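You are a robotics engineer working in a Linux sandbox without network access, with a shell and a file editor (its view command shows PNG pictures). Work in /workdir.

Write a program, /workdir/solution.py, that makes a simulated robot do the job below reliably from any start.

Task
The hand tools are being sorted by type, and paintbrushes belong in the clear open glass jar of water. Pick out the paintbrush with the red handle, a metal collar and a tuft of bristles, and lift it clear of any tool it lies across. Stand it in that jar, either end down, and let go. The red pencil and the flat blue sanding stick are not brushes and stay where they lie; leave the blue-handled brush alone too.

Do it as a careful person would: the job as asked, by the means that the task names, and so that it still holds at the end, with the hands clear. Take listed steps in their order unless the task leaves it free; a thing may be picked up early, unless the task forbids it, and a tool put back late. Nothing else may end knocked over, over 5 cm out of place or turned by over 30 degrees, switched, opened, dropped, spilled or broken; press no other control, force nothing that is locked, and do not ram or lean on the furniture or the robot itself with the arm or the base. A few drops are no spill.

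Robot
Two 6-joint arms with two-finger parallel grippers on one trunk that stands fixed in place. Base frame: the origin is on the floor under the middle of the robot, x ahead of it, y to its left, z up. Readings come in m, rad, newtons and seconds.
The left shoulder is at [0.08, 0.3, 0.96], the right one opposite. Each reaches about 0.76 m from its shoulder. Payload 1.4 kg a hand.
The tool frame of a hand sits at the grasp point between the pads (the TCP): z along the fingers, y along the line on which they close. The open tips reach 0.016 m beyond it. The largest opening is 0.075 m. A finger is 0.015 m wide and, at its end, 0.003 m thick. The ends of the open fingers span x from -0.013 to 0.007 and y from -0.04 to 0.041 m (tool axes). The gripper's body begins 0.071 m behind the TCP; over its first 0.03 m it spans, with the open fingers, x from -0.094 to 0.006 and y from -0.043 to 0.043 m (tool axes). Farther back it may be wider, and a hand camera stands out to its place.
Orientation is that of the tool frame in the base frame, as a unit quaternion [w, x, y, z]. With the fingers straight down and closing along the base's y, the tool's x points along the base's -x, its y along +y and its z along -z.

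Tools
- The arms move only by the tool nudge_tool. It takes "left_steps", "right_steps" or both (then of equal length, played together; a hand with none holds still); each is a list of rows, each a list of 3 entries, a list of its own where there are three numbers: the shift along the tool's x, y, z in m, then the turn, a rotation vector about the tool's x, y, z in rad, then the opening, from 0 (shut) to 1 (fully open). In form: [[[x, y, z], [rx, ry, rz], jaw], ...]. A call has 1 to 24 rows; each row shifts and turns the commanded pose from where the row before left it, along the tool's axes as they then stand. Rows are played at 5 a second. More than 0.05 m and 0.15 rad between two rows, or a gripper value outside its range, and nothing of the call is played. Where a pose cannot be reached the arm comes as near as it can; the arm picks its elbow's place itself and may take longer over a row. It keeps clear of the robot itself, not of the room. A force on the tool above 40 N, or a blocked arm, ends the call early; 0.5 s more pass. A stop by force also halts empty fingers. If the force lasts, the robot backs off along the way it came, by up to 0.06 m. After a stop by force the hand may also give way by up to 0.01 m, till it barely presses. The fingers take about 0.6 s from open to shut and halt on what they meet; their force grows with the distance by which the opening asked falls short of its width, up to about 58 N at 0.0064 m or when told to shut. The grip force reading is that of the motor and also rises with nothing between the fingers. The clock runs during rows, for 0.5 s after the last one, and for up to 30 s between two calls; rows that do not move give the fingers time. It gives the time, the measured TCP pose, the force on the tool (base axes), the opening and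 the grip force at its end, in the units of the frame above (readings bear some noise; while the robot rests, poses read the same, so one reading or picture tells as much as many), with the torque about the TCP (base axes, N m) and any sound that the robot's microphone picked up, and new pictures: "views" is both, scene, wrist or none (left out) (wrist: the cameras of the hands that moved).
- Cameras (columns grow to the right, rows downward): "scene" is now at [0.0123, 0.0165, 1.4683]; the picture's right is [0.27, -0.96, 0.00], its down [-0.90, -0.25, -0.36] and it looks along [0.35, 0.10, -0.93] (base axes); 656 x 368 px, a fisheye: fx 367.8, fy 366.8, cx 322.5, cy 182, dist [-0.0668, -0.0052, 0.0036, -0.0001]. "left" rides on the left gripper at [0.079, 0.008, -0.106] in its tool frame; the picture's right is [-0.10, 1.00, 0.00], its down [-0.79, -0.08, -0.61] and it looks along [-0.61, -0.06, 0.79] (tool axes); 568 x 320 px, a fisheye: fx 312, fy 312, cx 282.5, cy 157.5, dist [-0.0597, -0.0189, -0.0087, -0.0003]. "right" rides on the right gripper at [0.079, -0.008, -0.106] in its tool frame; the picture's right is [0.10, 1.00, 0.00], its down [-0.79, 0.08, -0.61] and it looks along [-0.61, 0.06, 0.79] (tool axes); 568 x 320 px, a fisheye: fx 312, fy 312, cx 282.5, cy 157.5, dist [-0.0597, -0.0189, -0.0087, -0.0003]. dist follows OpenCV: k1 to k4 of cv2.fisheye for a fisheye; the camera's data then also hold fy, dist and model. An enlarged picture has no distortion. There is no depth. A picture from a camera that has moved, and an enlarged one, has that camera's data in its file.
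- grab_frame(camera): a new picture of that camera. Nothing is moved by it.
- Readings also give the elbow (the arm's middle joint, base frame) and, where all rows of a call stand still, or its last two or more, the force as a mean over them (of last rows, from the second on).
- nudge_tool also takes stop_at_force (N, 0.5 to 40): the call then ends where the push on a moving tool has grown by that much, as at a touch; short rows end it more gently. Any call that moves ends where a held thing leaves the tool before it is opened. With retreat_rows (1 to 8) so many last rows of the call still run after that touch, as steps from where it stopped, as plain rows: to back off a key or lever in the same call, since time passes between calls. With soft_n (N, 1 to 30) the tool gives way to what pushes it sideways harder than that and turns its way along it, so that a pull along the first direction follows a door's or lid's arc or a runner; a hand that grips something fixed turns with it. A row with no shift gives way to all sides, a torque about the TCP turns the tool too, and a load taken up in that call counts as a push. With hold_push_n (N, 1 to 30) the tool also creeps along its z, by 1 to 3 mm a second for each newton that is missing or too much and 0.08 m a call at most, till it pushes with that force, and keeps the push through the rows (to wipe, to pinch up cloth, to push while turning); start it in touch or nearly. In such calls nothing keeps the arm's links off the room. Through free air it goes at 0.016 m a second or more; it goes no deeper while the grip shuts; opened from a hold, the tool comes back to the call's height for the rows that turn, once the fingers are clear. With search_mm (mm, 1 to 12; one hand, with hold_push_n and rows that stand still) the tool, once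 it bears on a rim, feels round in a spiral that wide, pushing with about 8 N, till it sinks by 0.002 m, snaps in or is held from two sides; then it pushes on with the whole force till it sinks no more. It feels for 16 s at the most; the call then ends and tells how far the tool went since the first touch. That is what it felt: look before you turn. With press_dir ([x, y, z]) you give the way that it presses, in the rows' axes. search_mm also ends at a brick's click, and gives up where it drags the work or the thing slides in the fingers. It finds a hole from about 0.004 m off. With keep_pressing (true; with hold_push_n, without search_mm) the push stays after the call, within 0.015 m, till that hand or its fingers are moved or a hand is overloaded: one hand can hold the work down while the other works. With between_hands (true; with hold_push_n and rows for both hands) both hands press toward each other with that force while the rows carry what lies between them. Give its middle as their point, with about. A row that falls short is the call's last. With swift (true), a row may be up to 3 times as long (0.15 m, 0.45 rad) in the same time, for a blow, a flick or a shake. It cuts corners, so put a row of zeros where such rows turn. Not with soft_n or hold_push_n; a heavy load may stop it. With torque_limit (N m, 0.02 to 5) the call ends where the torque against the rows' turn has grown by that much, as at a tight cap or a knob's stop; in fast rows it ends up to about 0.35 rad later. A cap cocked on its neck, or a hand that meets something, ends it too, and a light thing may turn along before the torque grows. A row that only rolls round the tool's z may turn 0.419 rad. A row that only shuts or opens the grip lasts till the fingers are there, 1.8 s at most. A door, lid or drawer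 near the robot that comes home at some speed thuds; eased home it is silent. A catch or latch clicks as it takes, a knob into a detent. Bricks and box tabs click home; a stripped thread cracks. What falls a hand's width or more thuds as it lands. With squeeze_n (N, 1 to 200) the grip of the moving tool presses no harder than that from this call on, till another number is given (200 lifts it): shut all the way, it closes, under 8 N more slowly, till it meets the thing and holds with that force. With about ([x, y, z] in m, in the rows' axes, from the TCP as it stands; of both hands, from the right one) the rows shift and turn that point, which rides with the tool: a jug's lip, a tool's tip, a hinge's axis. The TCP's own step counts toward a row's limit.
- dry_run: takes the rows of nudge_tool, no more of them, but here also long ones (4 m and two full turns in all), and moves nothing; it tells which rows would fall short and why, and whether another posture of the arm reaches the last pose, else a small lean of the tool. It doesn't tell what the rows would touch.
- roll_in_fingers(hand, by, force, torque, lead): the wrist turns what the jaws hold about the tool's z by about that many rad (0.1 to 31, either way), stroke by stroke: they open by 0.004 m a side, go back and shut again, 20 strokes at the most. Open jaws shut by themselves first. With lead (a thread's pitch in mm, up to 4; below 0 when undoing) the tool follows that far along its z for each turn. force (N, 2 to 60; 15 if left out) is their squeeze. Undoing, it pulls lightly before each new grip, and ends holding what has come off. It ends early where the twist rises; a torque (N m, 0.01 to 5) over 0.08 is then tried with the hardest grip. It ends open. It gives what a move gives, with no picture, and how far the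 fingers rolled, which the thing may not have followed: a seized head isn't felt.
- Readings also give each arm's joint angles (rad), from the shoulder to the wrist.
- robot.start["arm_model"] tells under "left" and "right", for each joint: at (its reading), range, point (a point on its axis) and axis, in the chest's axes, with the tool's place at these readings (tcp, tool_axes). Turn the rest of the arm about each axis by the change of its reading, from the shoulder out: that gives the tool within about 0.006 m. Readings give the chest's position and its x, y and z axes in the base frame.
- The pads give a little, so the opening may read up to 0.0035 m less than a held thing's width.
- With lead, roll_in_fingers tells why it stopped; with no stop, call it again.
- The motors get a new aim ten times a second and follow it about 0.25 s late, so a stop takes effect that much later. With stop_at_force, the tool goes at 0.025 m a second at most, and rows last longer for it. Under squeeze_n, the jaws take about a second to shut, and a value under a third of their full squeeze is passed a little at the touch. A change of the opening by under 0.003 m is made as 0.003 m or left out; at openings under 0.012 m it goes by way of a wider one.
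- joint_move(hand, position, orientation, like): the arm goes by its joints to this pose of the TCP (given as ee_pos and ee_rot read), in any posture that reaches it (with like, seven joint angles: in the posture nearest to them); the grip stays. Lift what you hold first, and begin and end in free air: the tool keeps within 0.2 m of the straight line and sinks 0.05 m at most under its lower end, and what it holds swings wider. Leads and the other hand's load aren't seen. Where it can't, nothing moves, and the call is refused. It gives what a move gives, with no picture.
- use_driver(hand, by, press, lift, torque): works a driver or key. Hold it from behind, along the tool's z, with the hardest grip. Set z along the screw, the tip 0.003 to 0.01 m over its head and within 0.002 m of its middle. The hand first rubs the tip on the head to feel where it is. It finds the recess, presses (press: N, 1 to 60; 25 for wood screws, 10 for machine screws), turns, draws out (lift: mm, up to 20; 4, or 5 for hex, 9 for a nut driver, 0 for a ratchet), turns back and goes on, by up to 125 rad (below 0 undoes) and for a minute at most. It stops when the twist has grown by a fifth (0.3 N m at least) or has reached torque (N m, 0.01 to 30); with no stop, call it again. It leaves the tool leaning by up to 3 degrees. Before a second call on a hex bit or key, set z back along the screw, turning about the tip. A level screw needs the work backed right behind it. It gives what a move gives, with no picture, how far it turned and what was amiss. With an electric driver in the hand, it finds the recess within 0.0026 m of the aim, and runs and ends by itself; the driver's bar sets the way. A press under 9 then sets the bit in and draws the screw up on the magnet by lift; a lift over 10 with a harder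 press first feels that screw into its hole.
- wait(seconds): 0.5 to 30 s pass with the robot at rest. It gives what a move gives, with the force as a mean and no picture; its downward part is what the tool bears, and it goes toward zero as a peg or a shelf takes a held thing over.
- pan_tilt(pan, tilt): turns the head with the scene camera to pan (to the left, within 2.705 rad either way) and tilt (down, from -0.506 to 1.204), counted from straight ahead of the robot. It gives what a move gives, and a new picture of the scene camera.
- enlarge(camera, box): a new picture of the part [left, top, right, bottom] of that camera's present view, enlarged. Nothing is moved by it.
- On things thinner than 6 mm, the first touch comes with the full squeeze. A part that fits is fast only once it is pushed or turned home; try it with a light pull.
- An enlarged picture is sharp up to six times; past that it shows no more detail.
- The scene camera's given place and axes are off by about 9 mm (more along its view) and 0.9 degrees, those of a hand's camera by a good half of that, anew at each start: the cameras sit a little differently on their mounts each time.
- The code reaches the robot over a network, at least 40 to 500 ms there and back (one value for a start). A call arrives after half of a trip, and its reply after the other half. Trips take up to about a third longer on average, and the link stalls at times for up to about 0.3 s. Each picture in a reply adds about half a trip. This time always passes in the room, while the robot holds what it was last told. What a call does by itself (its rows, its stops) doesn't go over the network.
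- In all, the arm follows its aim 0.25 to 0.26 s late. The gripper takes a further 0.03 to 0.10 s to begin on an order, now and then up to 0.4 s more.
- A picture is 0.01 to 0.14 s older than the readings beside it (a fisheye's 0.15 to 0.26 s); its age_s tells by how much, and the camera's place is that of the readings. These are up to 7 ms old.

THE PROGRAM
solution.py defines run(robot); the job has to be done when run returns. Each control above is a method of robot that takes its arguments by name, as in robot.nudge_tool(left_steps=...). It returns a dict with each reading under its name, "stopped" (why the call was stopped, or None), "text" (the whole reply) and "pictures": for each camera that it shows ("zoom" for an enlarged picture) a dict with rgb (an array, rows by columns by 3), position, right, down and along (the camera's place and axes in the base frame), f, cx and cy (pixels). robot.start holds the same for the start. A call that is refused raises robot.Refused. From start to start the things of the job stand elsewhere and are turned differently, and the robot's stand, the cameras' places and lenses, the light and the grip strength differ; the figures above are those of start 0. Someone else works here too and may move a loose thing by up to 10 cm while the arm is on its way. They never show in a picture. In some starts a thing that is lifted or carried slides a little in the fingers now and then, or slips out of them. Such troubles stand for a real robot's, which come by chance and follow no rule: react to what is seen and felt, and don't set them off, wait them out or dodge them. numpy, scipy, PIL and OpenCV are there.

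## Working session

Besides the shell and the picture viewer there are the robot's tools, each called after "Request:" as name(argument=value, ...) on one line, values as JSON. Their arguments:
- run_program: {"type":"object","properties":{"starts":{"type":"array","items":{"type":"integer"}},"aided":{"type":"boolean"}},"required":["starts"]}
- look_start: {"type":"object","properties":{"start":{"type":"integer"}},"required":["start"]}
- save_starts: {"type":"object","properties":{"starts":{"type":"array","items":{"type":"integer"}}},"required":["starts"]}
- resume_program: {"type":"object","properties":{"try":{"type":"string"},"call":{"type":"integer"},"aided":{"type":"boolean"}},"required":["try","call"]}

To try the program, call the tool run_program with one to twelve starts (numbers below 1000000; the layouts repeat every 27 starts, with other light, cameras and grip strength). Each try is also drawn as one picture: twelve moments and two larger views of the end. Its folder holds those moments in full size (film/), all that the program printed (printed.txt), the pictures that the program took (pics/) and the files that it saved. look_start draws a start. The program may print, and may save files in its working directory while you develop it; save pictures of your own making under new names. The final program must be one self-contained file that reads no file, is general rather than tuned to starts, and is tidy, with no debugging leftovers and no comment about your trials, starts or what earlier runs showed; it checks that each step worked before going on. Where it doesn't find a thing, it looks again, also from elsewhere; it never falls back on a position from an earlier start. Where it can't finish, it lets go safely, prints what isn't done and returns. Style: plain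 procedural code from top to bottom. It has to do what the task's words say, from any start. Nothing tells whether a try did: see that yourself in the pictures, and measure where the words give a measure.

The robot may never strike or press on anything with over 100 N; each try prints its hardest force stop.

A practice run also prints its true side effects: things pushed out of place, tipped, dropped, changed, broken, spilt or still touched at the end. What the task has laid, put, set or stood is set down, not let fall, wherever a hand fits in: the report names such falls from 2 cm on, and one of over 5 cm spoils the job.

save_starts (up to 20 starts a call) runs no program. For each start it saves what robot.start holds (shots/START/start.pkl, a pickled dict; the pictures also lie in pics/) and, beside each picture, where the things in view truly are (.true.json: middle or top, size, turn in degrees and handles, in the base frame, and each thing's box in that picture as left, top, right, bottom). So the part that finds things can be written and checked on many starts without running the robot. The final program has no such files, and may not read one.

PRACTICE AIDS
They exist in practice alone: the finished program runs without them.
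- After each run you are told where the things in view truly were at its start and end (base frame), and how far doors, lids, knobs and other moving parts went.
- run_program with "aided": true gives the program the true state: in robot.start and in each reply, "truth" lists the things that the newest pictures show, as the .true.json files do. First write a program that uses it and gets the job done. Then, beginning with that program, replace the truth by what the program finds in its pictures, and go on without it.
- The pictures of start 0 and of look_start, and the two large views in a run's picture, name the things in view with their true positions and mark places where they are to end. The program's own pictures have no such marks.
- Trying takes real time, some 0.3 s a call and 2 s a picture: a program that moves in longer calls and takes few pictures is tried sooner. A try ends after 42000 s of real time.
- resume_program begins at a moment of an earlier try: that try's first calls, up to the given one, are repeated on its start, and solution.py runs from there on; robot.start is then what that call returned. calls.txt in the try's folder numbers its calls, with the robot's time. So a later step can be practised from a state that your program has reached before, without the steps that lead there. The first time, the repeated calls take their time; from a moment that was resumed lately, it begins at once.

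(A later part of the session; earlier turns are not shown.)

```bash
cd /workdir; wc -l solution.py; sed -n 1,420p solution.py
```

```text
791 solution.py
"""Pick up the red paintbrush and stand it in the glass jar of water.

The head camera finds brush and jar, and the camera of the picking hand guides
the grip. Over the jar, the head camera and the other hand's camera together
measure where the brush hangs, so that it is lowered to the jar's bottom before
the fingers open. Lengths are in metres, places in the base frame.
"""
from itertools import product
from types import SimpleNamespace

import cv2
import numpy as np
from scipy.optimize import minimize
from scipy.spatial.transform import Rotation

X, Y, UP = np.eye(3)
OTHER = {"left": "right", "right": "left"}
SIDE = {"left": 1, "right": -1}

BENCH = 0.80                    # height of the bench top
LYING = BENCH + 0.007           # height of the axis of a brush that lies there
RIM = BENCH + 0.070             # height of the jar's rim
RIM_RADIUS, JAR_RADIUS = 0.0295, 0.033
HANDLE, HEAD = 0.131, 0.043     # lengths of the red handle, and of collar plus tuft

LEAN = np.radians(27)           # the brush is set down leaning, close to how it will rest
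FOOT_HEIGHT, FOOT_OFFSET = BENCH + 0.006, 0.017
HOVER = 0.04                    # height of the brush's low end over the rim while aiming
FINGERTIP = 0.016               # how far the fingers reach beyond the TCP
OPEN, STRADDLE, NARROW, SHUT = 1.0, 0.4, 0.17, 0.0

JOINTS = [0, 1, 3, 4, 5, 6]
RING = RIM_RADIUS * np.array([[np.cos(a), np.sin(a), 0] for a in np.radians(range(0, 360, 6))])
# Spheres that enclose a hand (x, y, z, radius in its tool frame), the fingertips first.
HAND = np.array([
    [0, 0, 0.002, 0.014], [-0.022, 0, -0.035, 0.03], [-0.044, 0, -0.09, 0.04],
    [-0.08, 0.03, -0.085, 0.024], [-0.08, -0.03, -0.085, 0.024],
    [-0.008, 0.03, -0.085, 0.024], [-0.008, -0.03, -0.085, 0.024],
    [0.085, 0, -0.114, 0.018], [0.055, 0, -0.12, 0.01], [0.025, 0, -0.126, 0.01],
    [-0.044, 0, -0.166, 0.055]])


# ---------------------------------------------------------------- pictures

def unit(vector):
    return vector / np.linalg.norm(vector, axis=-1, keepdims=True)


def project(picture, points):
    """Pixels at which a picture shows these points."""
    local = (points - picture["position"]) @ np.c_[picture["right"], picture["down"], picture["along"]]
    side = np.linalg.norm(local[..., :2], axis=-1, keepdims=True) + 1e-9
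    angle = np.minimum(np.arctan2(side, local[..., 2:]), 1.3)
    if "dist" in picture:
        radius = angle * np.polyval([*picture["dist"][::-1], 1], angle ** 2)
    else:
        radius = np.tan(angle)
    focal = [picture["f"], picture.get("fy", picture["f"])]
    return local[..., :2] / side * radius * focal + [picture["cx"], picture["cy"]]


def sample(image, picture, points):
    """Values of an image at a grid of points; zero outside of it."""
    return cv2.remap(image, project(picture, points).astype(np.float32), None, cv2.INTER_LINEAR)


def moved_camera(picture, old, new, turn):
    """The picture's camera, carried along as the point old goes to new and turns."""
    axes = {name: turn.apply(picture[name]) for name in ("right", "down", "along")}
    return dict(picture, position=new + turn.apply(picture["position"] - old), **axes)


def plane_grid(middle, first, second, half, step):
    ticks = np.arange(-half, half + step / 2, step)
    return middle + ticks[None, :, None] * first + ticks[:, None, None] * second


def colour_mix(picture, weights):
    """A mix of the logarithms of red, green and blue, with the colour cast taken out."""
    mix = np.log(cv2.GaussianBlur(picture["rgb"].astype(np.float32), (0, 0), 0.7) + 10) @ np.float32(weights)
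    return mix - np.median(mix)


def redness(picture):
    return colour_mix(picture, [1, -2, 1])


def green_lines(picture, place):
    """How much each pixel looks like the green edge of glass at that place."""
    millimetre = picture["f"] * 0.001 / np.linalg.norm(place - picture["position"])
    green = np.clip(-redness(picture), -0.05, 0.25)
    lines = cv2.GaussianBlur(green, (0, 0), millimetre) - cv2.GaussianBlur(green, (0, 0), 3.5 * millimetre)
    return np.clip(lines / 0.04, -1, 1)


def find_rim(picture, around, half):
    """The likeliest middle of the jar's rim near a place, and how clear the ring is (0 to 1)."""
    grid = plane_grid(np.r_[around[:2], RIM], X, Y, half + 0.035, 0.001)
    ring = np.zeros((71, 71), np.float32)
    np.add.at(ring, tuple(np.rint(RING[:, :2].T * 1000).astype(int) + 35), 1 / len(RING))
    score = cv2.filter2D(sample(green_lines(picture, around), picture, grid), -1, ring)[35:-35, 35:-35]
    best = np.unravel_index(score.argmax(), score.shape)
    return grid[35:-35, 35:-35][best], score[best]


def align_on_rim(picture, rim):
    """A hand's picture with its camera corrected to show the rim where it is, or None."""
    lines = green_lines(picture, rim)
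    sight = unit(rim - picture["position"])
    side = unit(np.cross(sight, UP))
    axes = np.array([side, np.cross(side, sight), sight])

    def seen_as(fit):
        return rim + 0.01 * fit[:3] @ axes, Rotation.from_rotvec(0.05 * fit[3:] @ [side, np.cross(UP, side)])

    def cost(fit):
        middle, tilt = seen_as(fit)
        return 0.008 * fit[2:] @ fit[2:] - sample(lines, picture, middle + tilt.apply(RING)[None]).mean()

    grid = plane_grid(rim, axes[0], axes[1], 0.07, 0.001)
    simplex = np.r_[[np.zeros(5)], np.diag([0.1, 0.1, 0.7, 0.5, 0.5])]
    fits = []
    for pitch in range(-2, 3):
        ring = seen_as(np.array([0, 0, 0, pitch, 0]))[1].apply(RING[::2])
        score = sum(sample(lines, picture, grid + point) for point in ring)
        guess = np.r_[axes @ (grid[np.unravel_index(score.argmax(), score.shape)] - rim) * 100, pitch, 0]
        fits.append(minimize(cost, guess, method="Nelder-Mead", options={"initial_simplex": guess + simplex, "xatol": 0.02}))
    best = min(fits, key=lambda fit: fit.fun)
    middle, tilt = seen_as(best.x)
    print("  align", np.round(-best.fun, 2), best.x.round(2))  # DEBUG
    return moved_camera(picture, middle, rim, tilt.inv()) if best.fun < -0.33 else None


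def find_red_bars(picture, middle, first, second, half):
    """Straight red things, taken to lie in the given plane: each as its two ends, both ways round."""
    step = 0.0007
    red = sample(redness(picture), picture, plane_grid(middle, first, second, half, step)) > 0.33
    spots = np.argwhere(red)[:, ::-1] * step - half
    free = np.ones(len(spots), bool)
    normals = [np.array([np.cos(a), np.sin(a)]) for a in np.radians(np.arange(0, 180, 1.5))]
    bars = []
    for _ in range(10):
        if free.sum() < 120:
            break
        votes = [np.convolve(np.bincount(((spots[free] @ normal + 2 * half) / 0.002).astype(int), minlength=3),
                             np.ones(3), "same") for normal in normals]
        best = np.argmax([vote.max() for vote in votes])
        across = normals[best]
        along = np.array([-across[1], across[0]])
        centre = across * ((votes[best].argmax() + 0.5) * 0.002 - 2 * half)
        for _ in range(3):
            band = np.flatnonzero(np.abs((spots - centre) @ across) < 0.0055)
            band = band[np.argsort(spots[band] @ along)]
            runs = np.split(band, np.flatnonzero(np.diff(spots[band] @ along) > 0.01) + 1)
            run = max(runs, key=lambda indices: free[indices].sum())
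            centre = spots[run].mean(0)
            along, across = np.linalg.eigh((spots[run] - centre).T @ (spots[run] - centre))[1].T[::-1]
        reach = (spots[run] - centre) @ along
        if np.ptp(reach) > 0.02 and free[run].mean() > 0.6:
            ends = middle + (centre + np.outer([reach.min(), reach.max()], along)) @ [first, second]
            bars += [ends, ends[::-1]]
        free[run] = False
    return bars


def brush_marks(picture, bar):
    """Whether a red bar tapers to its first end, and whether a tuft lies beyond its second."""
    axis = unit(bar[1] - bar[0])
    across = np.arange(-0.009, 0.0091, 0.0005)[:, None, None] * unit(np.cross(axis, bar[0] - picture["position"]))

    def strip(image, end, start, stop):
        return sample(image, picture, end + np.arange(start, stop, 0.0005)[:, None] * axis + across)

    red = redness(picture)
    thin, thick = (np.percentile((strip(red, bar[0], start, start + 0.016) > 0.33).sum(0), 75)
                   for start in (0.002, 0.045))
    brown = strip(colour_mix(picture, [1, 0, -1]), bar[1], 0.029, 0.037).mean(1)
    tuft = brown[15:22].mean() - max(brown[:7].mean(), brown[-7:].mean())
    if __debug__: brush_marks.last = (thin, thick, round(float(tuft), 2))  # DEBUG
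    return bool(0 < thin < 0.75 * thick), bool(tuft > 0.15)


def clutter(picture, point, axis):
    """How much of the ground where the fingers would land is taken by other red or blue tools."""
    across = np.r_[-0.018:-0.0055:0.001, 0.006:0.0185:0.001][:, None, None] * np.cross(UP, axis)
    ground = point + np.arange(-0.012, 0.0121, 0.001)[:, None] * axis + across
    blue = sample(colour_mix(picture, [-1, 0, 1]), picture, ground) > 0.6
    return np.mean(blue | (sample(redness(picture), picture, ground) > 0.33))


def fingertip_error(picture, position, rotation, opening):
    """How far a hand's camera shows its fingertips off their true place (tool axes), or None."""
    half, step = 0.035, 0.0005
    tool_x, tool_y, tool_z = rotation.as_matrix().T
    grid = plane_grid(position + FINGERTIP * tool_z, tool_y, -tool_x, half, step)
    light = sample(cv2.GaussianBlur(picture["rgb"].max(2), (0, 0), 1), picture, grid)
    dark = (light < 1.5 * np.percentile(light[-10:], 15)).astype(np.uint8)
    count, labels, stats, _ = cv2.connectedComponentsWithStats(cv2.morphologyEx(dark, cv2.MORPH_OPEN, np.ones((3, 3))))
    fingers = [label for label in range(1, count) if label in labels[-1] and stats[label, 4] > 300]
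    if len(fingers) != 2:
        return None
    tips = np.array([np.argwhere(labels[:stats[label, 1] + 4] == label).mean(0) for label in fingers]) * step - half
    print("  tips", tips.round(4).tolist(), opening)  # DEBUG
    if np.ptp(tips[:, 0]) > 0.003 or abs(np.ptp(tips[:, 1]) - opening - 0.002) > 0.006:
        return None
    return np.array([-tips[:, 0].mean() - 0.004, tips[:, 1].mean(), 0])


# ---------------------------------------------------------------- arm geometry

def forward(bot, hand, angles):
    """For rows of joint angles: the tool's places and rotations, the joints' axes and places."""
    model, chest = bot.robot.start["arm_model"][hand], np.array(bot.robot.start["chest position"])
    turn, shift, axes, points = Rotation.identity(len(angles)), np.zeros(3), [], []
    for angle, joint in zip(angles.T, JOINTS):
        axis, point = unit(np.array(model["axis"][joint])), model["point"][joint] + chest
        axes.append(turn.apply(axis))
        points.append(turn.apply(point) + shift)
        turn = turn * Rotation.from_rotvec(np.outer(angle - model["at"][joint], axis))
        shift = points[-1] - turn.apply(point)
    tool = Rotation.from_matrix(np.transpose(model["tool_axes"]))
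    return turn.apply(model["tcp"] + chest) + shift, turn * tool, axes, points


def inverse(bot, hand, positions, rotations):
    """Joint angles for tool poses, and the room left to the joints' limits (-1 if out of reach)."""
    model = bot.robot.start["arm_model"][hand]
    low, high = np.array(model["range"])[JOINTS].T
    angles = np.tile(np.array(model["at"])[JOINTS], (len(positions), 1))
    for _ in range(30):
        tcp, tool, axes, points = forward(bot, hand, angles)
        error = np.c_[positions - tcp, 0.2 * (rotations * tool.inv()).as_rotvec()]
        rates = np.stack([np.c_[np.cross(axis, tcp - point), 0.2 * axis] for axis, point in zip(axes, points)], 1)
        change = np.linalg.solve(rates @ rates.transpose(0, 2, 1) + 1e-4 * np.eye(6), rates @ error[..., None])[..., 0]
        angles = np.clip(angles + change / np.maximum(1, np.abs(change).max(1, keepdims=True) / 0.4), low, high)
    room = np.minimum(angles - low, high - angles).min(1)
    return angles, np.where(np.linalg.norm(error, axis=1) < 0.001, room, -1)


def hand_spheres(positions, rotations):
    centres = positions[:, None] + HAND[:, :3] @ rotations.as_matrix().reshape(-1, 3, 3).transpose(0, 2, 1)
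    return np.dstack([centres, np.tile(HAND[:, 3], (len(centres), 1))])


def arm_spheres(bot, hand, angles):
    positions, rotations, _, points = forward(bot, hand, angles)
    forearm = [np.c_[points[3] + part * (points[2] - points[3]), np.full(len(angles), 0.05)] for part in (0, 0.25, 0.5, 0.75)]
    return np.concatenate([hand_spheres(positions, rotations), np.stack(forearm, 1)], 1)


def bench_gap(spheres):
    return (spheres[..., 2] - spheres[..., 3]).min(-1) - BENCH


def jar_gap(spheres, rim):
    beside = np.linalg.norm(spheres[..., :2] - rim[:2], axis=-1) - JAR_RADIUS
    return (np.hypot(beside.clip(0), (spheres[..., 2] - RIM).clip(0)) - spheres[..., 3]).min(-1)


def sight_gap(spheres, eyes, targets):
    """By how much the lines of sight from eyes to targets miss the spheres."""
    eyes = np.reshape(eyes, (-1, 1, 3))
    sight, centres = np.reshape(targets, (-1, 1, 3)) - eyes, spheres[..., :3] - eyes
    part = ((centres * sight).sum(-1) / (sight * sight).sum(-1)).clip(0, 1)
    return (np.linalg.norm(centres - part[..., None] * sight, axis=-1) - spheres[..., 3]).min(-1)


# ---------------------------------------------------------------- moving

def hand_pose(reading, hand):
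    return np.array(reading[hand + "_ee_pos"]), Rotation.from_quat(np.roll(reading[hand + "_ee_rot"], -1))


def joint_angles(bot, hand):
    return np.array(bot.now[hand + "_joint angles"])[JOINTS]


def play(bot, hand, steps, **options):
    """Play (shift, turn) steps with the jaws as last set; False if the robot stopped them."""
    rows = [[list(map(float, shift)), list(map(float, turn)), bot.jaw[hand]] for shift, turn in steps]
    for first in range(0, len(rows), 24):
        bot.now = bot.robot.nudge_tool(**{hand + "_steps": rows[first:first + 24]}, **options)
        if bot.now["stopped"]:
            print(f"The {hand} hand was stopped: {bot.now['stopped']}")
            return False
    return True


def set_jaws(bot, hand, opening, rows=3, **options):
    bot.jaw[hand] = opening
    return play(bot, hand, [(np.zeros(3), np.zeros(3))] * rows, **options)


def follow(bot, hand, poses, step):
    """Go through the poses in straight lines."""
    position, rotation = hand_pose(bot.now, hand)
    steps = []
    for next_position, next_rotation in poses:
        shift, turn = next_position - position, (rotation.inv() * next_rotation).as_rotvec()
        count = 1 + int(max(np.linalg.norm(shift) / step, np.linalg.norm(turn) / 0.13))
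        for row in range(count):
            steps.append(((rotation * Rotation.from_rotvec(turn * row / count)).inv().apply(shift / count), turn / count))
        position, rotation = next_position, next_rotation
    return play(bot, hand, steps)


def move(bot, hand, position, rotation, step=0.03, within=0.02):
    """Go straight to a pose and make up for the arm's sag and friction; False if it isn't reached."""
    for _ in range(4):
        if not follow(bot, hand, [(position, rotation)], step):
            return False
        here, facing = hand_pose(bot.now, hand)
        miss = np.linalg.norm(here - position) + 0.1 * (facing.inv() * rotation).magnitude()
        print("  move", hand, bot.now["t"], here, (here - position).round(4), round(miss, 4))  # DEBUG
        if miss < within:
            break
    return miss < max(within, 0.012)


def travel(bot, hand, position, rotation, tip=None):
    """Go a long way by the joints, in an arc that keeps the hand and a held brush above the jar."""
    start = joint_angles(bot, hand)
    goal, room = inverse(bot, hand, position[None], rotation)
    if room[0] < 0:
        return False
    part = np.linspace(0, 1, 4 + int(np.abs(goal - start).max() / 0.09))[:, None]
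    for rise in np.arange(0, 0.6, 0.05):
        positions, rotations, _, _ = forward(bot, hand, start + part * (goal - start) - rise * np.sin(np.pi * part) * np.eye(6)[1])
        height = bench_gap(hand_spheres(positions, rotations))
        if tip is not None:
            height = np.minimum(height, (positions + rotations.apply(tip))[:, 2] - BENCH)
        if height.min() >= min(height[0], height[-1], RIM - BENCH + 0.04) - 0.002:
            break
    if not follow(bot, hand, zip(positions[1:], rotations[1:]), 0.04):
        return False
    return np.linalg.norm(hand_pose(bot.now, hand)[0] - position) < 0.015 or move(bot, hand, position, rotation)


def raised(hand, positions):
    """Places above the height of the jar, and a little nearer to the shoulder for the sake of reach."""
    return positions * [1, 1, 0] + (RIM + 0.055) * UP + 0.04 * unit(([0.06, 0.3 * SIDE[hand], 0] - positions) * [1, 1, 0])


def lift(bot, hand):
    position, rotation = hand_pose(bot.now, hand)
    if position[2] > RIM + 0.045:
        return True
    return follow(bot, hand, [(position + 0.03 * UP, rotation), (raised(hand, position), rotation)], 0.015)


def park(bot, hand):
    """Take an empty hand out to its side, off the head camera's view of the bench."""
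    position = np.array([0.34, 0.42 * SIDE[hand], RIM + 0.1])
    if np.linalg.norm(hand_pose(bot.now, hand)[0] - position) > 0.03:
        lift(bot, hand)
        bot.jaw[hand] = OPEN
        travel(bot, hand, position, Rotation.from_rotvec(np.pi * Y))


def touch_bench(bot, hand):
    """Creep along the fingers until they rest on the bench; False if they don't get there."""
    for rows in (12, 5, 5, 5):
        before = hand_pose(bot.now, hand)[0]
        if not set_jaws(bot, hand, bot.jaw[hand], rows, hold_push_n=3):
            return False
        after = hand_pose(bot.now, hand)[0]
        print("  touch", after, (after - before).round(4), bot.now[hand + "_wrist_force"])  # DEBUG
        if before[2] - after[2] < 0.002 and after[2] < BENCH + FINGERTIP + 0.016:
            return True
    return False


def holds_brush(bot, hand):
    return bot.jaw[hand] == SHUT and 0.001 < bot.now[hand + "_grip_width"] < 0.0085


# ---------------------------------------------------------------- looking

def turn_head(bot, pan, tilt):
    bot.now = bot.robot.pan_tilt(pan=pan, tilt=tilt)
    bot.head = bot.now["pictures"]["scene"]


def camera_at(bot, hand, position, rotation):
    """A hand's camera with the tool in that pose."""
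    first_position, first_rotation = hand_pose(bot.robot.start, hand)
    return moved_camera(bot.robot.start["pictures"][hand], first_position, position, rotation * first_rotation.inv())


def close_up(bot, camera, point, radius):
    """An enlarged picture of what lies within the radius of a point."""
    view = bot.head if camera == "scene" else camera_at(bot, camera, *hand_pose(bot.now, camera))
    size = np.array(view["rgb"].shape[1::-1])
    half = np.clip(view["f"] * radius / np.linalg.norm(point - view["position"]), 55, size.min() / 2)
    middle = np.clip(project(view, point - bot.shift[camera] * (camera == "scene")), half, size - half)
    box = [int(edge) for edge in (*(middle - half), *(middle + half))]
    picture = bot.robot.enlarge(camera=camera, box=box)["pictures"]["zoom"]
    shift = bot.shift[camera] if camera == "scene" else hand_pose(bot.now, camera)[1].apply(bot.shift[camera])
    return dict(picture, position=picture["position"] + shift)


def bench_views(bot, first):
    """Overlapping pictures of the bench: the part in front, then its sides and back with the head turned."""
    for pan, tilt, middles in ((0, 0.85, [(0.57, 0.14 * first), (0.57, -0.14 * first)]),
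                               (0.3 * first, 0.8, [(0.55, 0.38 * first), (0.8, 0.17 * first), (0.55, 0)]),
                               (-0.3 * first, 0.8, [(0.55, -0.38 * first), (0.8, -0.17 * first), (0.55, 0)])):
        if abs(bot.now["head pan, tilt"][0] - pan) + abs(bot.now["head pan, tilt"][1] - tilt) > 0.02 or bot.head is None:
            turn_head(bot, pan, tilt)
        for middle in middles:
            yield np.r_[middle, LYING], close_up(bot, "scene", np.r_[middle, LYING], 0.23)


def see_rim(picture, around, half):
    rim, clearness = find_rim(picture, around, half)
    print("  rim", rim.round(4), round(float(clearness), 2))  # DEBUG
    return rim if clearness > 0.38 else None


def look_for_jar(bot):
    """The middle of the jar's rim, or None."""
```

```bash
cd /workdir; sed -n 420,1000p solution.py
```

```text
    """The middle of the jar's rim, or None."""
    for middle, picture in bench_views(bot, -1):
        guess, clearness = find_rim(picture, middle, 0.22)
        rim = see_rim(close_up(bot, "scene", guess, 0.1), guess, 0.03) if clearness > 0.25 else None
        if rim is not None:
            return rim
    return None


def look_for_brush(bot):
    """The lying brush's handle (thin end, collar end) and the picture that shows it, or None."""
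    doubtful = None
    for middle, overview in bench_views(bot, 1):
        bars = [bar for bar in find_red_bars(overview, middle, X, Y, 0.26)[::2] if np.linalg.norm(bar[1] - bar[0]) > 0.04]
        for rough in sorted(bars, key=lambda bar: -sum(brush_marks(overview, bar) + brush_marks(overview, bar[::-1]))):
            picture = close_up(bot, "scene", rough.mean(0), 0.14)
            for bar in find_red_bars(picture, rough.mean(0), X, Y, 0.14):
                tapers, tufted = brush_marks(picture, bar)
                axis, length = unit(bar[1] - bar[0]), np.linalg.norm(bar[1] - bar[0])
                print("  bar", bar.round(3).tolist(), round(length, 3), tapers, tufted, brush_marks.last)  # DEBUG
                if tapers and tufted and abs(length - HANDLE) < 0.02:
                    return np.array([bar[1] - HANDLE * axis, bar[1]]), picture
                if doubtful is None and (tapers or tufted) and 0.07 < length < HANDLE + 0.012:
                    thin = bar[0] if tapers else bar[1] - HANDLE * axis
                    doubtful = np.array([thin, thin + HANDLE * axis]), picture
    return doubtful


def bar_miss(bar, point, axis):
    """How badly a bar fits the line through a point along an axis."""
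    direction = unit(bar[1] - bar[0])
    return np.linalg.norm(np.cross(point - bar[0], direction)) + 0.08 * np.linalg.norm(direction - axis)


def track_lying_brush(bot, hand, handle, within):
    """The handle as the hand's camera sees it, if it still lies about where it did."""
    position, rotation = hand_pose(bot.now, hand)
    picture = close_up(bot, hand, position + rotation.apply([0.012, 0, 0.03]), 0.1)
    if not bot.shift[hand].any():
        error = fingertip_error(picture, position, rotation, bot.now[hand + "_grip_width"])
        if error is not None:
            bot.shift[hand] = -error
            picture["position"] = picture["position"] - rotation.apply(error)
    axis = unit(handle[1] - handle[0])
    end = int(axis @ rotation.apply(X) < 0)         # the end that points away from the camera is in view
    bars = [bar for bar in find_red_bars(picture, handle.mean(0), X, Y, 0.14)
            if np.linalg.norm(bar[end] - handle[end]) < within and bar_miss(bar, handle.mean(0), axis) < within]
    for bar in sorted(bars, key=lambda bar: bar_miss(bar, handle.mean(0), axis)):
        marks = brush_marks(picture, bar)
        print("  track", bar.round(4).tolist(), marks, brush_marks.last, (bar[end] - handle[end]).round(4))  # DEBUG
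        if marks[end] or within < 0.02:
            return bar[end] + np.outer(np.arange(2) - end, HANDLE * unit(bar[1] - bar[0]))
    return None


def sight_plane(picture, bar):
    """Axes of the plane that holds a bar and the camera that saw it."""
    axis = unit(bar[1] - bar[0])
    return axis, unit(np.cross(axis, np.cross(axis, bar[0] - picture["position"])))


def facing_plane(picture, point):
    sight = unit(point - picture["position"])
    side = unit(np.cross(sight, UP))
    return side, np.cross(side, sight)


def measure_held_brush(bot, hand, hold, rim, within):
    """Update the hold from two cameras; gives the rim's place, or None if brush or jar isn't seen."""
    position, rotation = hand_pose(bot.now, hand)
    down = rotation.apply(hold.down)
    red_end = position + rotation.apply(hold.tip) - hold.bare * down
    middle = red_end - 0.025 * down
    above = close_up(bot, "scene", (middle + rim) / 2, 0.13)
    rim = see_rim(above, rim, 0.04)
    if rim is None:
        return None
    beside = align_on_rim(close_up(bot, OTHER[hand], (middle + rim) / 2, 0.125), rim)
    if beside is None:
        return None

    plane = facing_plane(above, middle)
    seen_down = unit(down @ np.transpose(plane) @ plane)
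    bars = [bar for bar in find_red_bars(above, middle, *plane, 0.09) if bar_miss(bar, middle, seen_down) < within]
    if not bars:
        print("  no bar from above")  # DEBUG
        return None
    bar = min(bars, key=lambda bar: bar_miss(bar, middle, seen_down))
    bars = [bar for bar in find_red_bars(beside, bar.mean(0), *sight_plane(above, bar), 0.12)
            if bar_miss(bar, middle, down) < within and np.linalg.norm(bar[1] - red_end) < within]
    if not bars:
        print("  no bar from beside")  # DEBUG
        return None
    bar = min(bars, key=lambda bar: bar_miss(bar, middle, down))

    # The handle runs through the fingers; what it misses them by is the head camera's error.
    down = unit(bar[1] - bar[0])
    pinch = position + rotation.apply(hold.pinch)
    error = bar[1] + down * (pinch[2] - bar[1][2]) / down[2] - pinch
    print("  measured: end moved", (bar[1] - red_end).round(4), "turned", np.degrees(np.linalg.norm(down - rotation.apply(hold.down))).round(1), "error", error.round(4), "middle-rim", (bar[1] + (hold.bare - 0.087) * down - rim).round(4), down.round(3), [np.subtract(b["centre"], j["centre"]) - [0, 0, 0.034] for t in [bot.robot.grab_frame(camera=OTHER[hand]).get("truth")] if t for b in t for j in t if b["name"] == "red paintbrush" and j["name"] == "rinse jar"] if "truth" in bot.robot.start else "")  # DEBUG
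    bot.shift["scene"] = bot.shift["scene"] - error
    hold.down = rotation.inv().apply(down)
    hold.tip = rotation.inv().apply(bar[1] + hold.bare * down - error - position)
    return rim - error


def stands_in_jar(bot, watcher, rim):
    """Whether two cameras show a red handle that rises out of the jar's mouth."""
    above = close_up(bot, "scene", rim + 0.02 * UP, 0.13)
    rim = see_rim(above, rim, 0.04)
    beside = None if rim is None else align_on_rim(close_up(bot, watcher, rim + 0.02 * UP, 0.125), rim)
    if beside is None:
        return False
    for seen in find_red_bars(above, rim, *facing_plane(above, rim), 0.11)[::2]:
        for low, high in find_red_bars(beside, seen.mean(0), *sight_plane(above, seen), 0.14):
            rising = unit(high - low)
            if rising[2] > np.cos(np.radians(50)) and high[2] > RIM + 0.03 and low[2] < RIM + 0.015:
                mouth = low + rising * (RIM - low[2]) / rising[2]
                print("  stands", (mouth - rim).round(4), rising.round(2), low.round(3), high.round(3))  # DEBUG
                if np.linalg.norm(mouth - rim) < JAR_RADIUS:
                    return True
    return False


# ---------------------------------------------------------------- choosing poses

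def grip_pose(bot, hand, point, along, pitch, rim):
    """The most upright reachable tool pose that pinches a lying handle at a point, and its roll; or None.

    The tool's x runs along the handle, with the fingers pitched forward along it.
    """
    rolls = np.radians(np.arange(-40, 41, 4))
    upright = Rotation.from_matrix(np.c_[along, np.cross(along, UP), -UP]) * Rotation.from_rotvec(-pitch * Y).inv().inv()
    rotations = Rotation.from_rotvec(np.outer(rolls, along)) * upright
    positions = point - rotations.apply([0, 0, 0.008])
    stages = [positions, positions - rotations.apply([0, 0, 0.08]), raised(hand, positions)]
    room = inverse(bot, hand, np.concatenate(stages), Rotation.concatenate([rotations] * 3))[1].reshape(3, -1)
    spheres = hand_spheres(positions, rotations)
    fine = (room.min(0) > 0.12) & (bench_gap(spheres[:, 2:]) > 0.015)
    for stage in stages:
        fine &= jar_gap(hand_spheres(stage, rotations), rim) > 0.012
    if not fine.any():
        return None
    best = np.argmin(np.where(fine, np.abs(rolls) - np.minimum(room.min(0), 0.4), np.inf))
    return positions[best], rotations[best], abs(rolls[best])


def stand_pose(bot, hand, hold, rim):
    """The direction of lean and the tool rotation with which to stand the held brush in the jar, or None."""
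    headings, spins = np.radians(list(product(range(0, 360, 20), range(0, 360, 12)))).T
    leans = np.c_[np.cos(headings), np.sin(headings), np.zeros(len(headings))]
    hanging = Rotation.align_vectors([-UP], [hold.down])[0]
    rotations = Rotation.from_rotvec(LEAN * np.cross(UP, leans)) * Rotation.from_rotvec(np.outer(spins, UP)) * hanging
    positions = np.r_[rim[:2], FOOT_HEIGHT] - FOOT_OFFSET * leans - rotations.apply(hold.tip)
    spheres = hand_spheres(positions, rotations)
    gap = np.minimum(bench_gap(spheres) - 0.01, jar_gap(spheres, rim))
    keep = (gap > 0.014) & (rotations.apply(UP)[:, 0] > -0.2)
    if not keep.any():
        return None
    leans, rotations, positions, gap = leans[keep], rotations[keep], positions[keep], gap[keep]
    angles, room = inverse(bot, hand, rim + HOVER * UP - rotations.apply(hold.tip), rotations)
    room = np.minimum(room, inverse(bot, hand, positions, rotations)[1])
    spheres, eye, downs = arm_spheres(bot, hand, angles), bot.head["position"], rotations.apply(hold.down)
    shown = [rim + HOVER * UP - length * downs for length in (hold.bare, hold.bare + 0.035)] + [rim]
    view = np.min([sight_gap(spheres, eye, target) for target in shown], 0)
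    broadside = np.linalg.norm(np.cross(downs, unit(rim - eye)), axis=1)
    score = np.minimum(room, 0.6) + 25 * np.minimum(view, 0.02) + np.minimum(broadside, 0.8) + 10 * np.minimum(gap, 0.03)
    best = np.argmax(np.where(room > 0.25, score, -np.inf))
    print("  stand", hand, leans[best].round(2), rotations[best].apply(UP).round(2), "room %.2f view %.3f broadside %.2f gap %.3f" % (room[best], view[best], broadside[best], gap[best]))  # DEBUG
    return (leans[best], rotations[best], spheres[best]) if room[best] > 0.25 else None


def watch_pose(bot, watcher, rim, down, busy):
    """A pose from which a free hand sees the jar's mouth across the head camera's view, or None."""
    mount = camera_at(bot, watcher, np.zeros(3), Rotation.identity())
    headings, heights = np.radians(list(product(range(0, 360, 10), (20, 28, 36)))).T
    sights = np.c_[np.cos(headings) * np.cos(heights), np.sin(headings) * np.cos(heights), -np.sin(heights)]
    rights = unit(np.cross(UP, sights))
    cameras = Rotation.from_matrix(np.stack([rights, np.cross(sights, rights), sights], 2)) * Rotation.from_rotvec(-0.2 * X)
    rotations = cameras * Rotation.from_matrix(np.array([mount["right"], mount["down"], mount["along"]]))
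    eyes = rim - 0.3 * sights
    positions = eyes - rotations.apply(mount["position"])
    angles, room = inverse(bot, watcher, positions, rotations)
    spheres, target = arm_spheres(bot, watcher, angles), rim + HOVER * UP - 0.06 * down
    apart = (np.linalg.norm(spheres[:, :, None, :3] - busy[:, :3], axis=-1) - spheres[:, :, None, 3] - busy[:, 3]).min((1, 2))
    view = np.min([sight_gap(busy, eyes, rim), sight_gap(busy, eyes, target),
                   sight_gap(spheres, bot.head["position"], rim), sight_gap(spheres, bot.head["position"], target)], 0)
    crossing = np.abs(unit(target - eyes) @ unit(np.cross(down, target - bot.head["position"])))
    fine = (room > 0.15) & (apart > 0.04)
    best = np.argmax(np.where(fine, np.minimum(crossing, 0.8) + 15 * np.minimum(view, 0.03) + np.minimum(room, 0.4) + 3 * np.minimum(apart, 0.1), -np.inf))
    print("  watch", watcher, np.degrees([headings[best], heights[best]]), "room %.2f view %.3f crossing %.2f apart %.3f" % (room[best], view[best], crossing[best], apart[best]))  # DEBUG
    return (positions[best], rotations[best]) if fine[best] else None


def grip_place(handle, grip):
    """The point to pinch, the way of the tool's x, and the brush's end that is to go down."""
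    axis = unit(handle[1] - handle[0])
    down, tip = (axis, handle[1] + HEAD * axis) if grip.tuft_down else (-axis, handle[0])
    return tip - grip.length * down, grip.flip * down, tip


def hold_of(handle, grip, position, rotation):
    """How the brush sits in the tool frame once the fingers have shut on it in that pose."""
    point, along, tip = grip_place(handle, grip)
    pinch = rotation.inv().apply(point - position) * [1, 0, 1]
    down = unit(rotation.inv().apply(grip.flip * along) * [1, 0, 1])
    return SimpleNamespace(pinch=pinch, down=down, tip=pinch + grip.length * down, bare=HEAD * grip.tuft_down)


def choose_grip(bot, handle, picture, rim):
    """The hand and grip for the lying brush, best one from which it can be stood in the jar; or None."""
    axis, grips = unit(handle[1] - handle[0]), []
    for tuft_down, lengths in ((True, (0.13, 0.122, 0.138, 0.114, 0.146)), (False, (0.12, 0.112, 0.104))):
        places = [handle[1] + (HEAD - length) * axis if tuft_down else handle[0] + length * axis for length in lengths]
        taken = [clutter(picture, place, axis) + 0.01 * rank for rank, place in enumerate(places)]
        for hand, flip, pitch in product(OTHER, (1, -1), np.radians([20, 5, -10, -25])):
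            grip = SimpleNamespace(hand=hand, tuft_down=tuft_down, flip=flip, pitch=pitch, length=lengths[np.argmin(taken)])
            grip.pose = grip_pose(bot, hand, *grip_place(handle, grip)[:2], pitch, rim)
            if grip.pose is not None:
                grip.cost = grip.pose[2] - 0.4 * flip * pitch + 2 * min(taken) + 0.1 * (not tuft_down) + 0.1 * (flip < 0)
                grips.append(grip)
    grips.sort(key=lambda grip: grip.cost)
    for grip in grips:
        if stand_pose(bot, grip.hand, hold_of(handle, grip, *grip.pose[:2]), rim) is not None:
            return grip
    return grips[0] if grips else None


# ---------------------------------------------------------------- the steps of the job

def pick_up(bot, grip, handle, rim):
    """Pinch the handle and lift it; gives how it is held, or None."""
    hand, (position, rotation, _) = grip.hand, grip.pose
    bot.jaw[hand] = STRADDLE
    if not (lift(bot, hand) and travel(bot, hand, raised(hand, position), rotation)):
        return None
    for height, within in ((0.08, 0.06), (0.05, 0.03), (0.035, 0.018)):
        if not move(bot, hand, position - rotation.apply([0, 0, height]), rotation, 0.02, 0.02 if height > 0.04 else 0.005):
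            return None
        handle = track_lying_brush(bot, hand, handle, within)
        pose = None if handle is None else grip_pose(bot, hand, *grip_place(handle, grip)[:2], grip.pitch, rim)
        if pose is None:
            print("The brush isn't where it was seen, or can't be reached there.")
            return None
        position, rotation, _ = pose
    if not (move(bot, hand, position - rotation.apply([0, 0, 0.028]), rotation, 0.01, 0.004) and touch_bench(bot, hand)):
        return None

    handle = track_lying_brush(bot, hand, handle, 0.018)
    position, rotation = hand_pose(bot.now, hand)
    print("  between", None if handle is None else rotation.inv().apply(grip_place(handle, grip)[0] - position).round(4))  # DEBUG
    if handle is None or abs(rotation.inv().apply(grip_place(handle, grip)[0] - position)[1]) > 0.012:
        print("The handle isn't between the fingers.")
        return None
    # A leaning hand rises off the bench as it shuts, so it is lowered again half way.
    set_jaws(bot, hand, NARROW)
    set_jaws(bot, hand, NARROW, 6, hold_push_n=3)
    set_jaws(bot, hand, SHUT)
    hold = hold_of(handle, grip, *hand_pose(bot.now, hand))
    print("  shut", bot.now[hand + "_grip_width"], hand_pose(bot.now, hand)[0], hold)  # DEBUG
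    if holds_brush(bot, hand):
        lift(bot, hand)
    if holds_brush(bot, hand):
        return hold
    print("The fingers don't hold the brush.")
    return None


def aim_at_jar(bot, hand, hold):
    """Hang the brush over the jar's mouth; gives the rim and the direction of lean, or None."""
    rim = look_for_jar(bot)
    stand = None if rim is None else stand_pose(bot, hand, hold, rim)
    if stand is None:
        return None
    lean, rotation, spheres = stand
    down = rotation.apply(hold.down)
    watch = watch_pose(bot, OTHER[hand], rim, down, spheres)
    if watch is None or not (lift(bot, OTHER[hand]) and travel(bot, OTHER[hand], *watch)):
        return None
    if not travel(bot, hand, rim + HOVER * UP - rotation.apply(hold.tip), rotation, hold.tip):
        return None
    for look in range(5):
        rim = measure_held_brush(bot, hand, hold, rim, 0.07) if holds_brush(bot, hand) else None
        if rim is None:
            return None
        position, rotation = hand_pose(bot.now, hand)
        turn = Rotation.align_vectors([down], [rotation.apply(hold.down)])[0]
        goal = rim + HOVER / 2 * UP
        if look and np.linalg.norm(position + rotation.apply(hold.tip) - goal) < 0.008 and turn.magnitude() < 0.07:
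            return rim, lean
        if not move(bot, hand, goal - (turn * rotation).apply(hold.tip), turn * rotation, 0.015, 0.005):
            return None
    return None


def lower_into_jar(bot, hand, hold, rim, lean):
    """Bring the brush's low end down to the jar's bottom; if that fails, draw it out again."""
    top, rotation = hand_pose(bot.now, hand)
    tip = rotation.apply(hold.tip)
    foot = np.r_[rim[:2], FOOT_HEIGHT] - FOOT_OFFSET * lean
    fine = move(bot, hand, rim - 0.008 * lean - 0.02 * UP - tip, rotation, 0.01, 0.006)
    fine = fine and move(bot, hand, foot + 0.008 * UP - tip, rotation, 0.008, 0.006)
    fine = fine and move(bot, hand, foot - tip, rotation, 0.004, 0.004)
    print("  lowered", [t for t in (bot.robot.grab_frame(camera=OTHER[hand]).get("truth") or []) if t["name"] in ("red paintbrush", "rinse jar")])  # DEBUG
    if fine and holds_brush(bot, hand):
        return True
    move(bot, hand, top, rotation, 0.01)
    return False


def let_go(bot, hand):
    """Open the fingers gently and draw them back along themselves."""
    for opening in (NARROW, 0.7):
        set_jaws(bot, hand, opening)
    position, rotation = hand_pose(bot.now, hand)
    back = position - rotation.apply([0, 0, 0.07]) + 0.01 * UP
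    follow(bot, hand, [(back, rotation), (back + 0.04 * UP, rotation)], 0.015)


def lay_down(bot, hand, hold, rim):
    """Lay the held brush across the front of the bench, where either hand can take it."""
    park(bot, OTHER[hand])
    picture, spots = close_up(bot, "scene", np.array([0.55, 0, LYING]), 0.3), []
    level = hold.down * np.sign(hold.down[0])
    for x, y in product((0.5, 0.54, 0.58), (-0.1, -0.05, 0, 0.05, 0.1)):
        point, along = np.array([x, y, LYING]), -SIDE[hand] * Y
        brush = [point + length * along * np.sign(hold.down[0]) for length in (-0.04, 0, 0.04, 0.08, 0.12)]
        pose = grip_pose(bot, hand, point, along, np.arctan2(level[2], level[0]), rim)
        if pose is not None and jar_gap(np.c_[brush, np.zeros(5)], rim) > 0.04:
            spots.append((pose[2] + abs(y) + 2 * sum(clutter(picture, place, Y) for place in brush), *pose[:2]))
    if spots:
        _, position, rotation = min(spots, key=lambda spot: spot[0])
        if (travel(bot, hand, raised(hand, position), rotation, hold.tip)
                and move(bot, hand, position - rotation.apply([0, 0, 0.035]), rotation, 0.015)):
            touch_bench(bot, hand)
    let_go(bot, hand)


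def run(robot):
    bot = SimpleNamespace(robot=robot, now=robot.start, head=None, jaw=dict.fromkeys(OTHER, OPEN),
                          shift={camera: np.zeros(3) for camera in ("scene", *OTHER)})
    trouble = "the brush could not be stood in the jar"
    for attempt in range(8):
        rim = look_for_jar(bot)
        found = None if rim is None else look_for_brush(bot)
        grip = None if found is None else choose_grip(bot, *found, rim)
        print("grip", grip and {k: v for k, v in vars(grip).items() if k != "pose"}, grip and grip.pose[2])  # DEBUG
        if grip is None:
            trouble = "the jar wasn't found" if rim is None else "the brush wasn't found" if found is None else "the brush is out of reach"
            if attempt:
                break
        else:
            hand = grip.hand
            hold = pick_up(bot, grip, found[0], rim)
            for _ in range(3):
                if hold is None or not holds_brush(bot, hand):
                    break
                aim = aim_at_jar(bot, hand, hold)
                if aim is not None and lower_into_jar(bot, hand, hold, *aim):
                    let_go(bot, hand)
                    park(bot, hand)
                    if stands_in_jar(bot, OTHER[hand], aim[0]):
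                        park(bot, OTHER[hand])
                        print("The red brush stands in the jar.")
                        return
            if hold is not None and holds_brush(bot, hand):
                lay_down(bot, hand, hold, rim)
            elif bot.jaw[hand] == SHUT:
                set_jaws(bot, hand, STRADDLE)
        for hand in OTHER:
            park(bot, hand)
    print(f"Not done: {trouble}.")
```

```bash
cd /workdir; cat dev/t3.py; cat dev/data.py; cat dev/mont.py; ls; ls runs
```

```text
import sys; sys.path.insert(0,'/workdir')
from solution import *; import solution as S
from data import *; import pickle,time,json
np.set_printoptions(precision=3,suppress=True,linewidth=200)
D=load(); st=pickle.load(open('../shots/0/start.pkl','rb'))
for k,d in D.items():
    bot=SimpleNamespace(robot=SimpleNamespace(start=st),now=st,head=d['scene']['pic'])
    P=d['brush']['pic']; c=np.array(T(d['scene'],'red paintbrush')['centre']); rim=np.r_[T(d['scene'],'rinse jar')['centre'][:2],RIM]
    print(k,rim[:2],[(brush_marks(P,b),brush_marks.last) for b in find_red_bars(P,c*[1,1,0]+LYING*UP,X,Y,0.2)].__repr__().replace('np.float64','').replace('False','F').replace('True','T'))
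    h=[b for b in find_red_bars(P,c*[1,1,0]+LYING*UP,X,Y,0.2) if all(brush_marks(P,b))][0]
    t=time.time(); g=choose_grip(bot,h,P,rim); t1=time.time()-t
    print('  grip',g.hand,g.tuft_down,g.flip,np.degrees([g.pitch,g.pose[2]]),g.length,g.pose[1].apply(UP),'%.1fs'%t1)
    hold=hold_of(h,g,*g.pose[:2])
    import io,contextlib
    with contextlib.redirect_stdout(io.StringIO()): s=stand_pose(bot,g.hand,hold,rim)
    watch_pose(bot,OTHER[g.hand],rim,s[1].apply(hold.down),s[2])
    e=d['pre']; fingertip_error(e['pic'],*hand_pose(e['read'],'left'),e['read']['left_grip_width'])
import pickle,glob,re
def load():
    out={}
    for f in sorted(glob.glob('/workdir/runs/*/data.pkl')):
        out[int(re.search(r'start(\d+)',f).group(1))]=pickle.load(open(f,'rb'))
    return out
def T(e,name):
    return [t for t in e['truth'] if t['name']==name][0]
import sys,cv2,numpy as np
def mont(fs,cols,out='/workdir/m.png',w=None):
    ims=[cv2.imread(f) if isinstance(f,str) else f for f in fs]
    w=w or max(i.shape[1] for i in ims)
    ims=[cv2.resize(i,(w,int(i.shape[0]*w/i.shape[1])),interpolation=cv2.INTER_AREA) if i.shape[1]!=w else i.copy() for i in ims]
    for i,f in zip(ims,fs):
        if isinstance(f,str): cv2.putText(i,f.split('/')[-3][-12:]+'/'+f.split('/')[-1][:-4] if f.count('/')>1 else f,(3,14),0,0.45,(0,255,255),1)
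    rows=[]
    for k in range(0,len(ims),cols):
        r=ims[k:k+cols]; h=max(i.shape[0] for i in r)
        r=[np.pad(i,((0,h-i.shape[0]),(0,0),(0,0))) for i in r]
        r+= [np.zeros_like(r[0])]*(cols-len(r))
        rows.append(np.hstack(r))
    cv2.imwrite(out,np.vstack(rows))
if __name__=='__main__':
    mont(sys.argv[3:],int(sys.argv[1]),w=int(sys.argv[2]) or None)
dev
m.png
pics
runs
shots
solution.py
start0
003_start0
004_start0
005_start0
005_start2
005_start22
006_start28
006_start29
006_start30
006_start31
006_start32
006_start33
006_start34
006_start35
006_start36
006_start38
006_start39
006_start40
```

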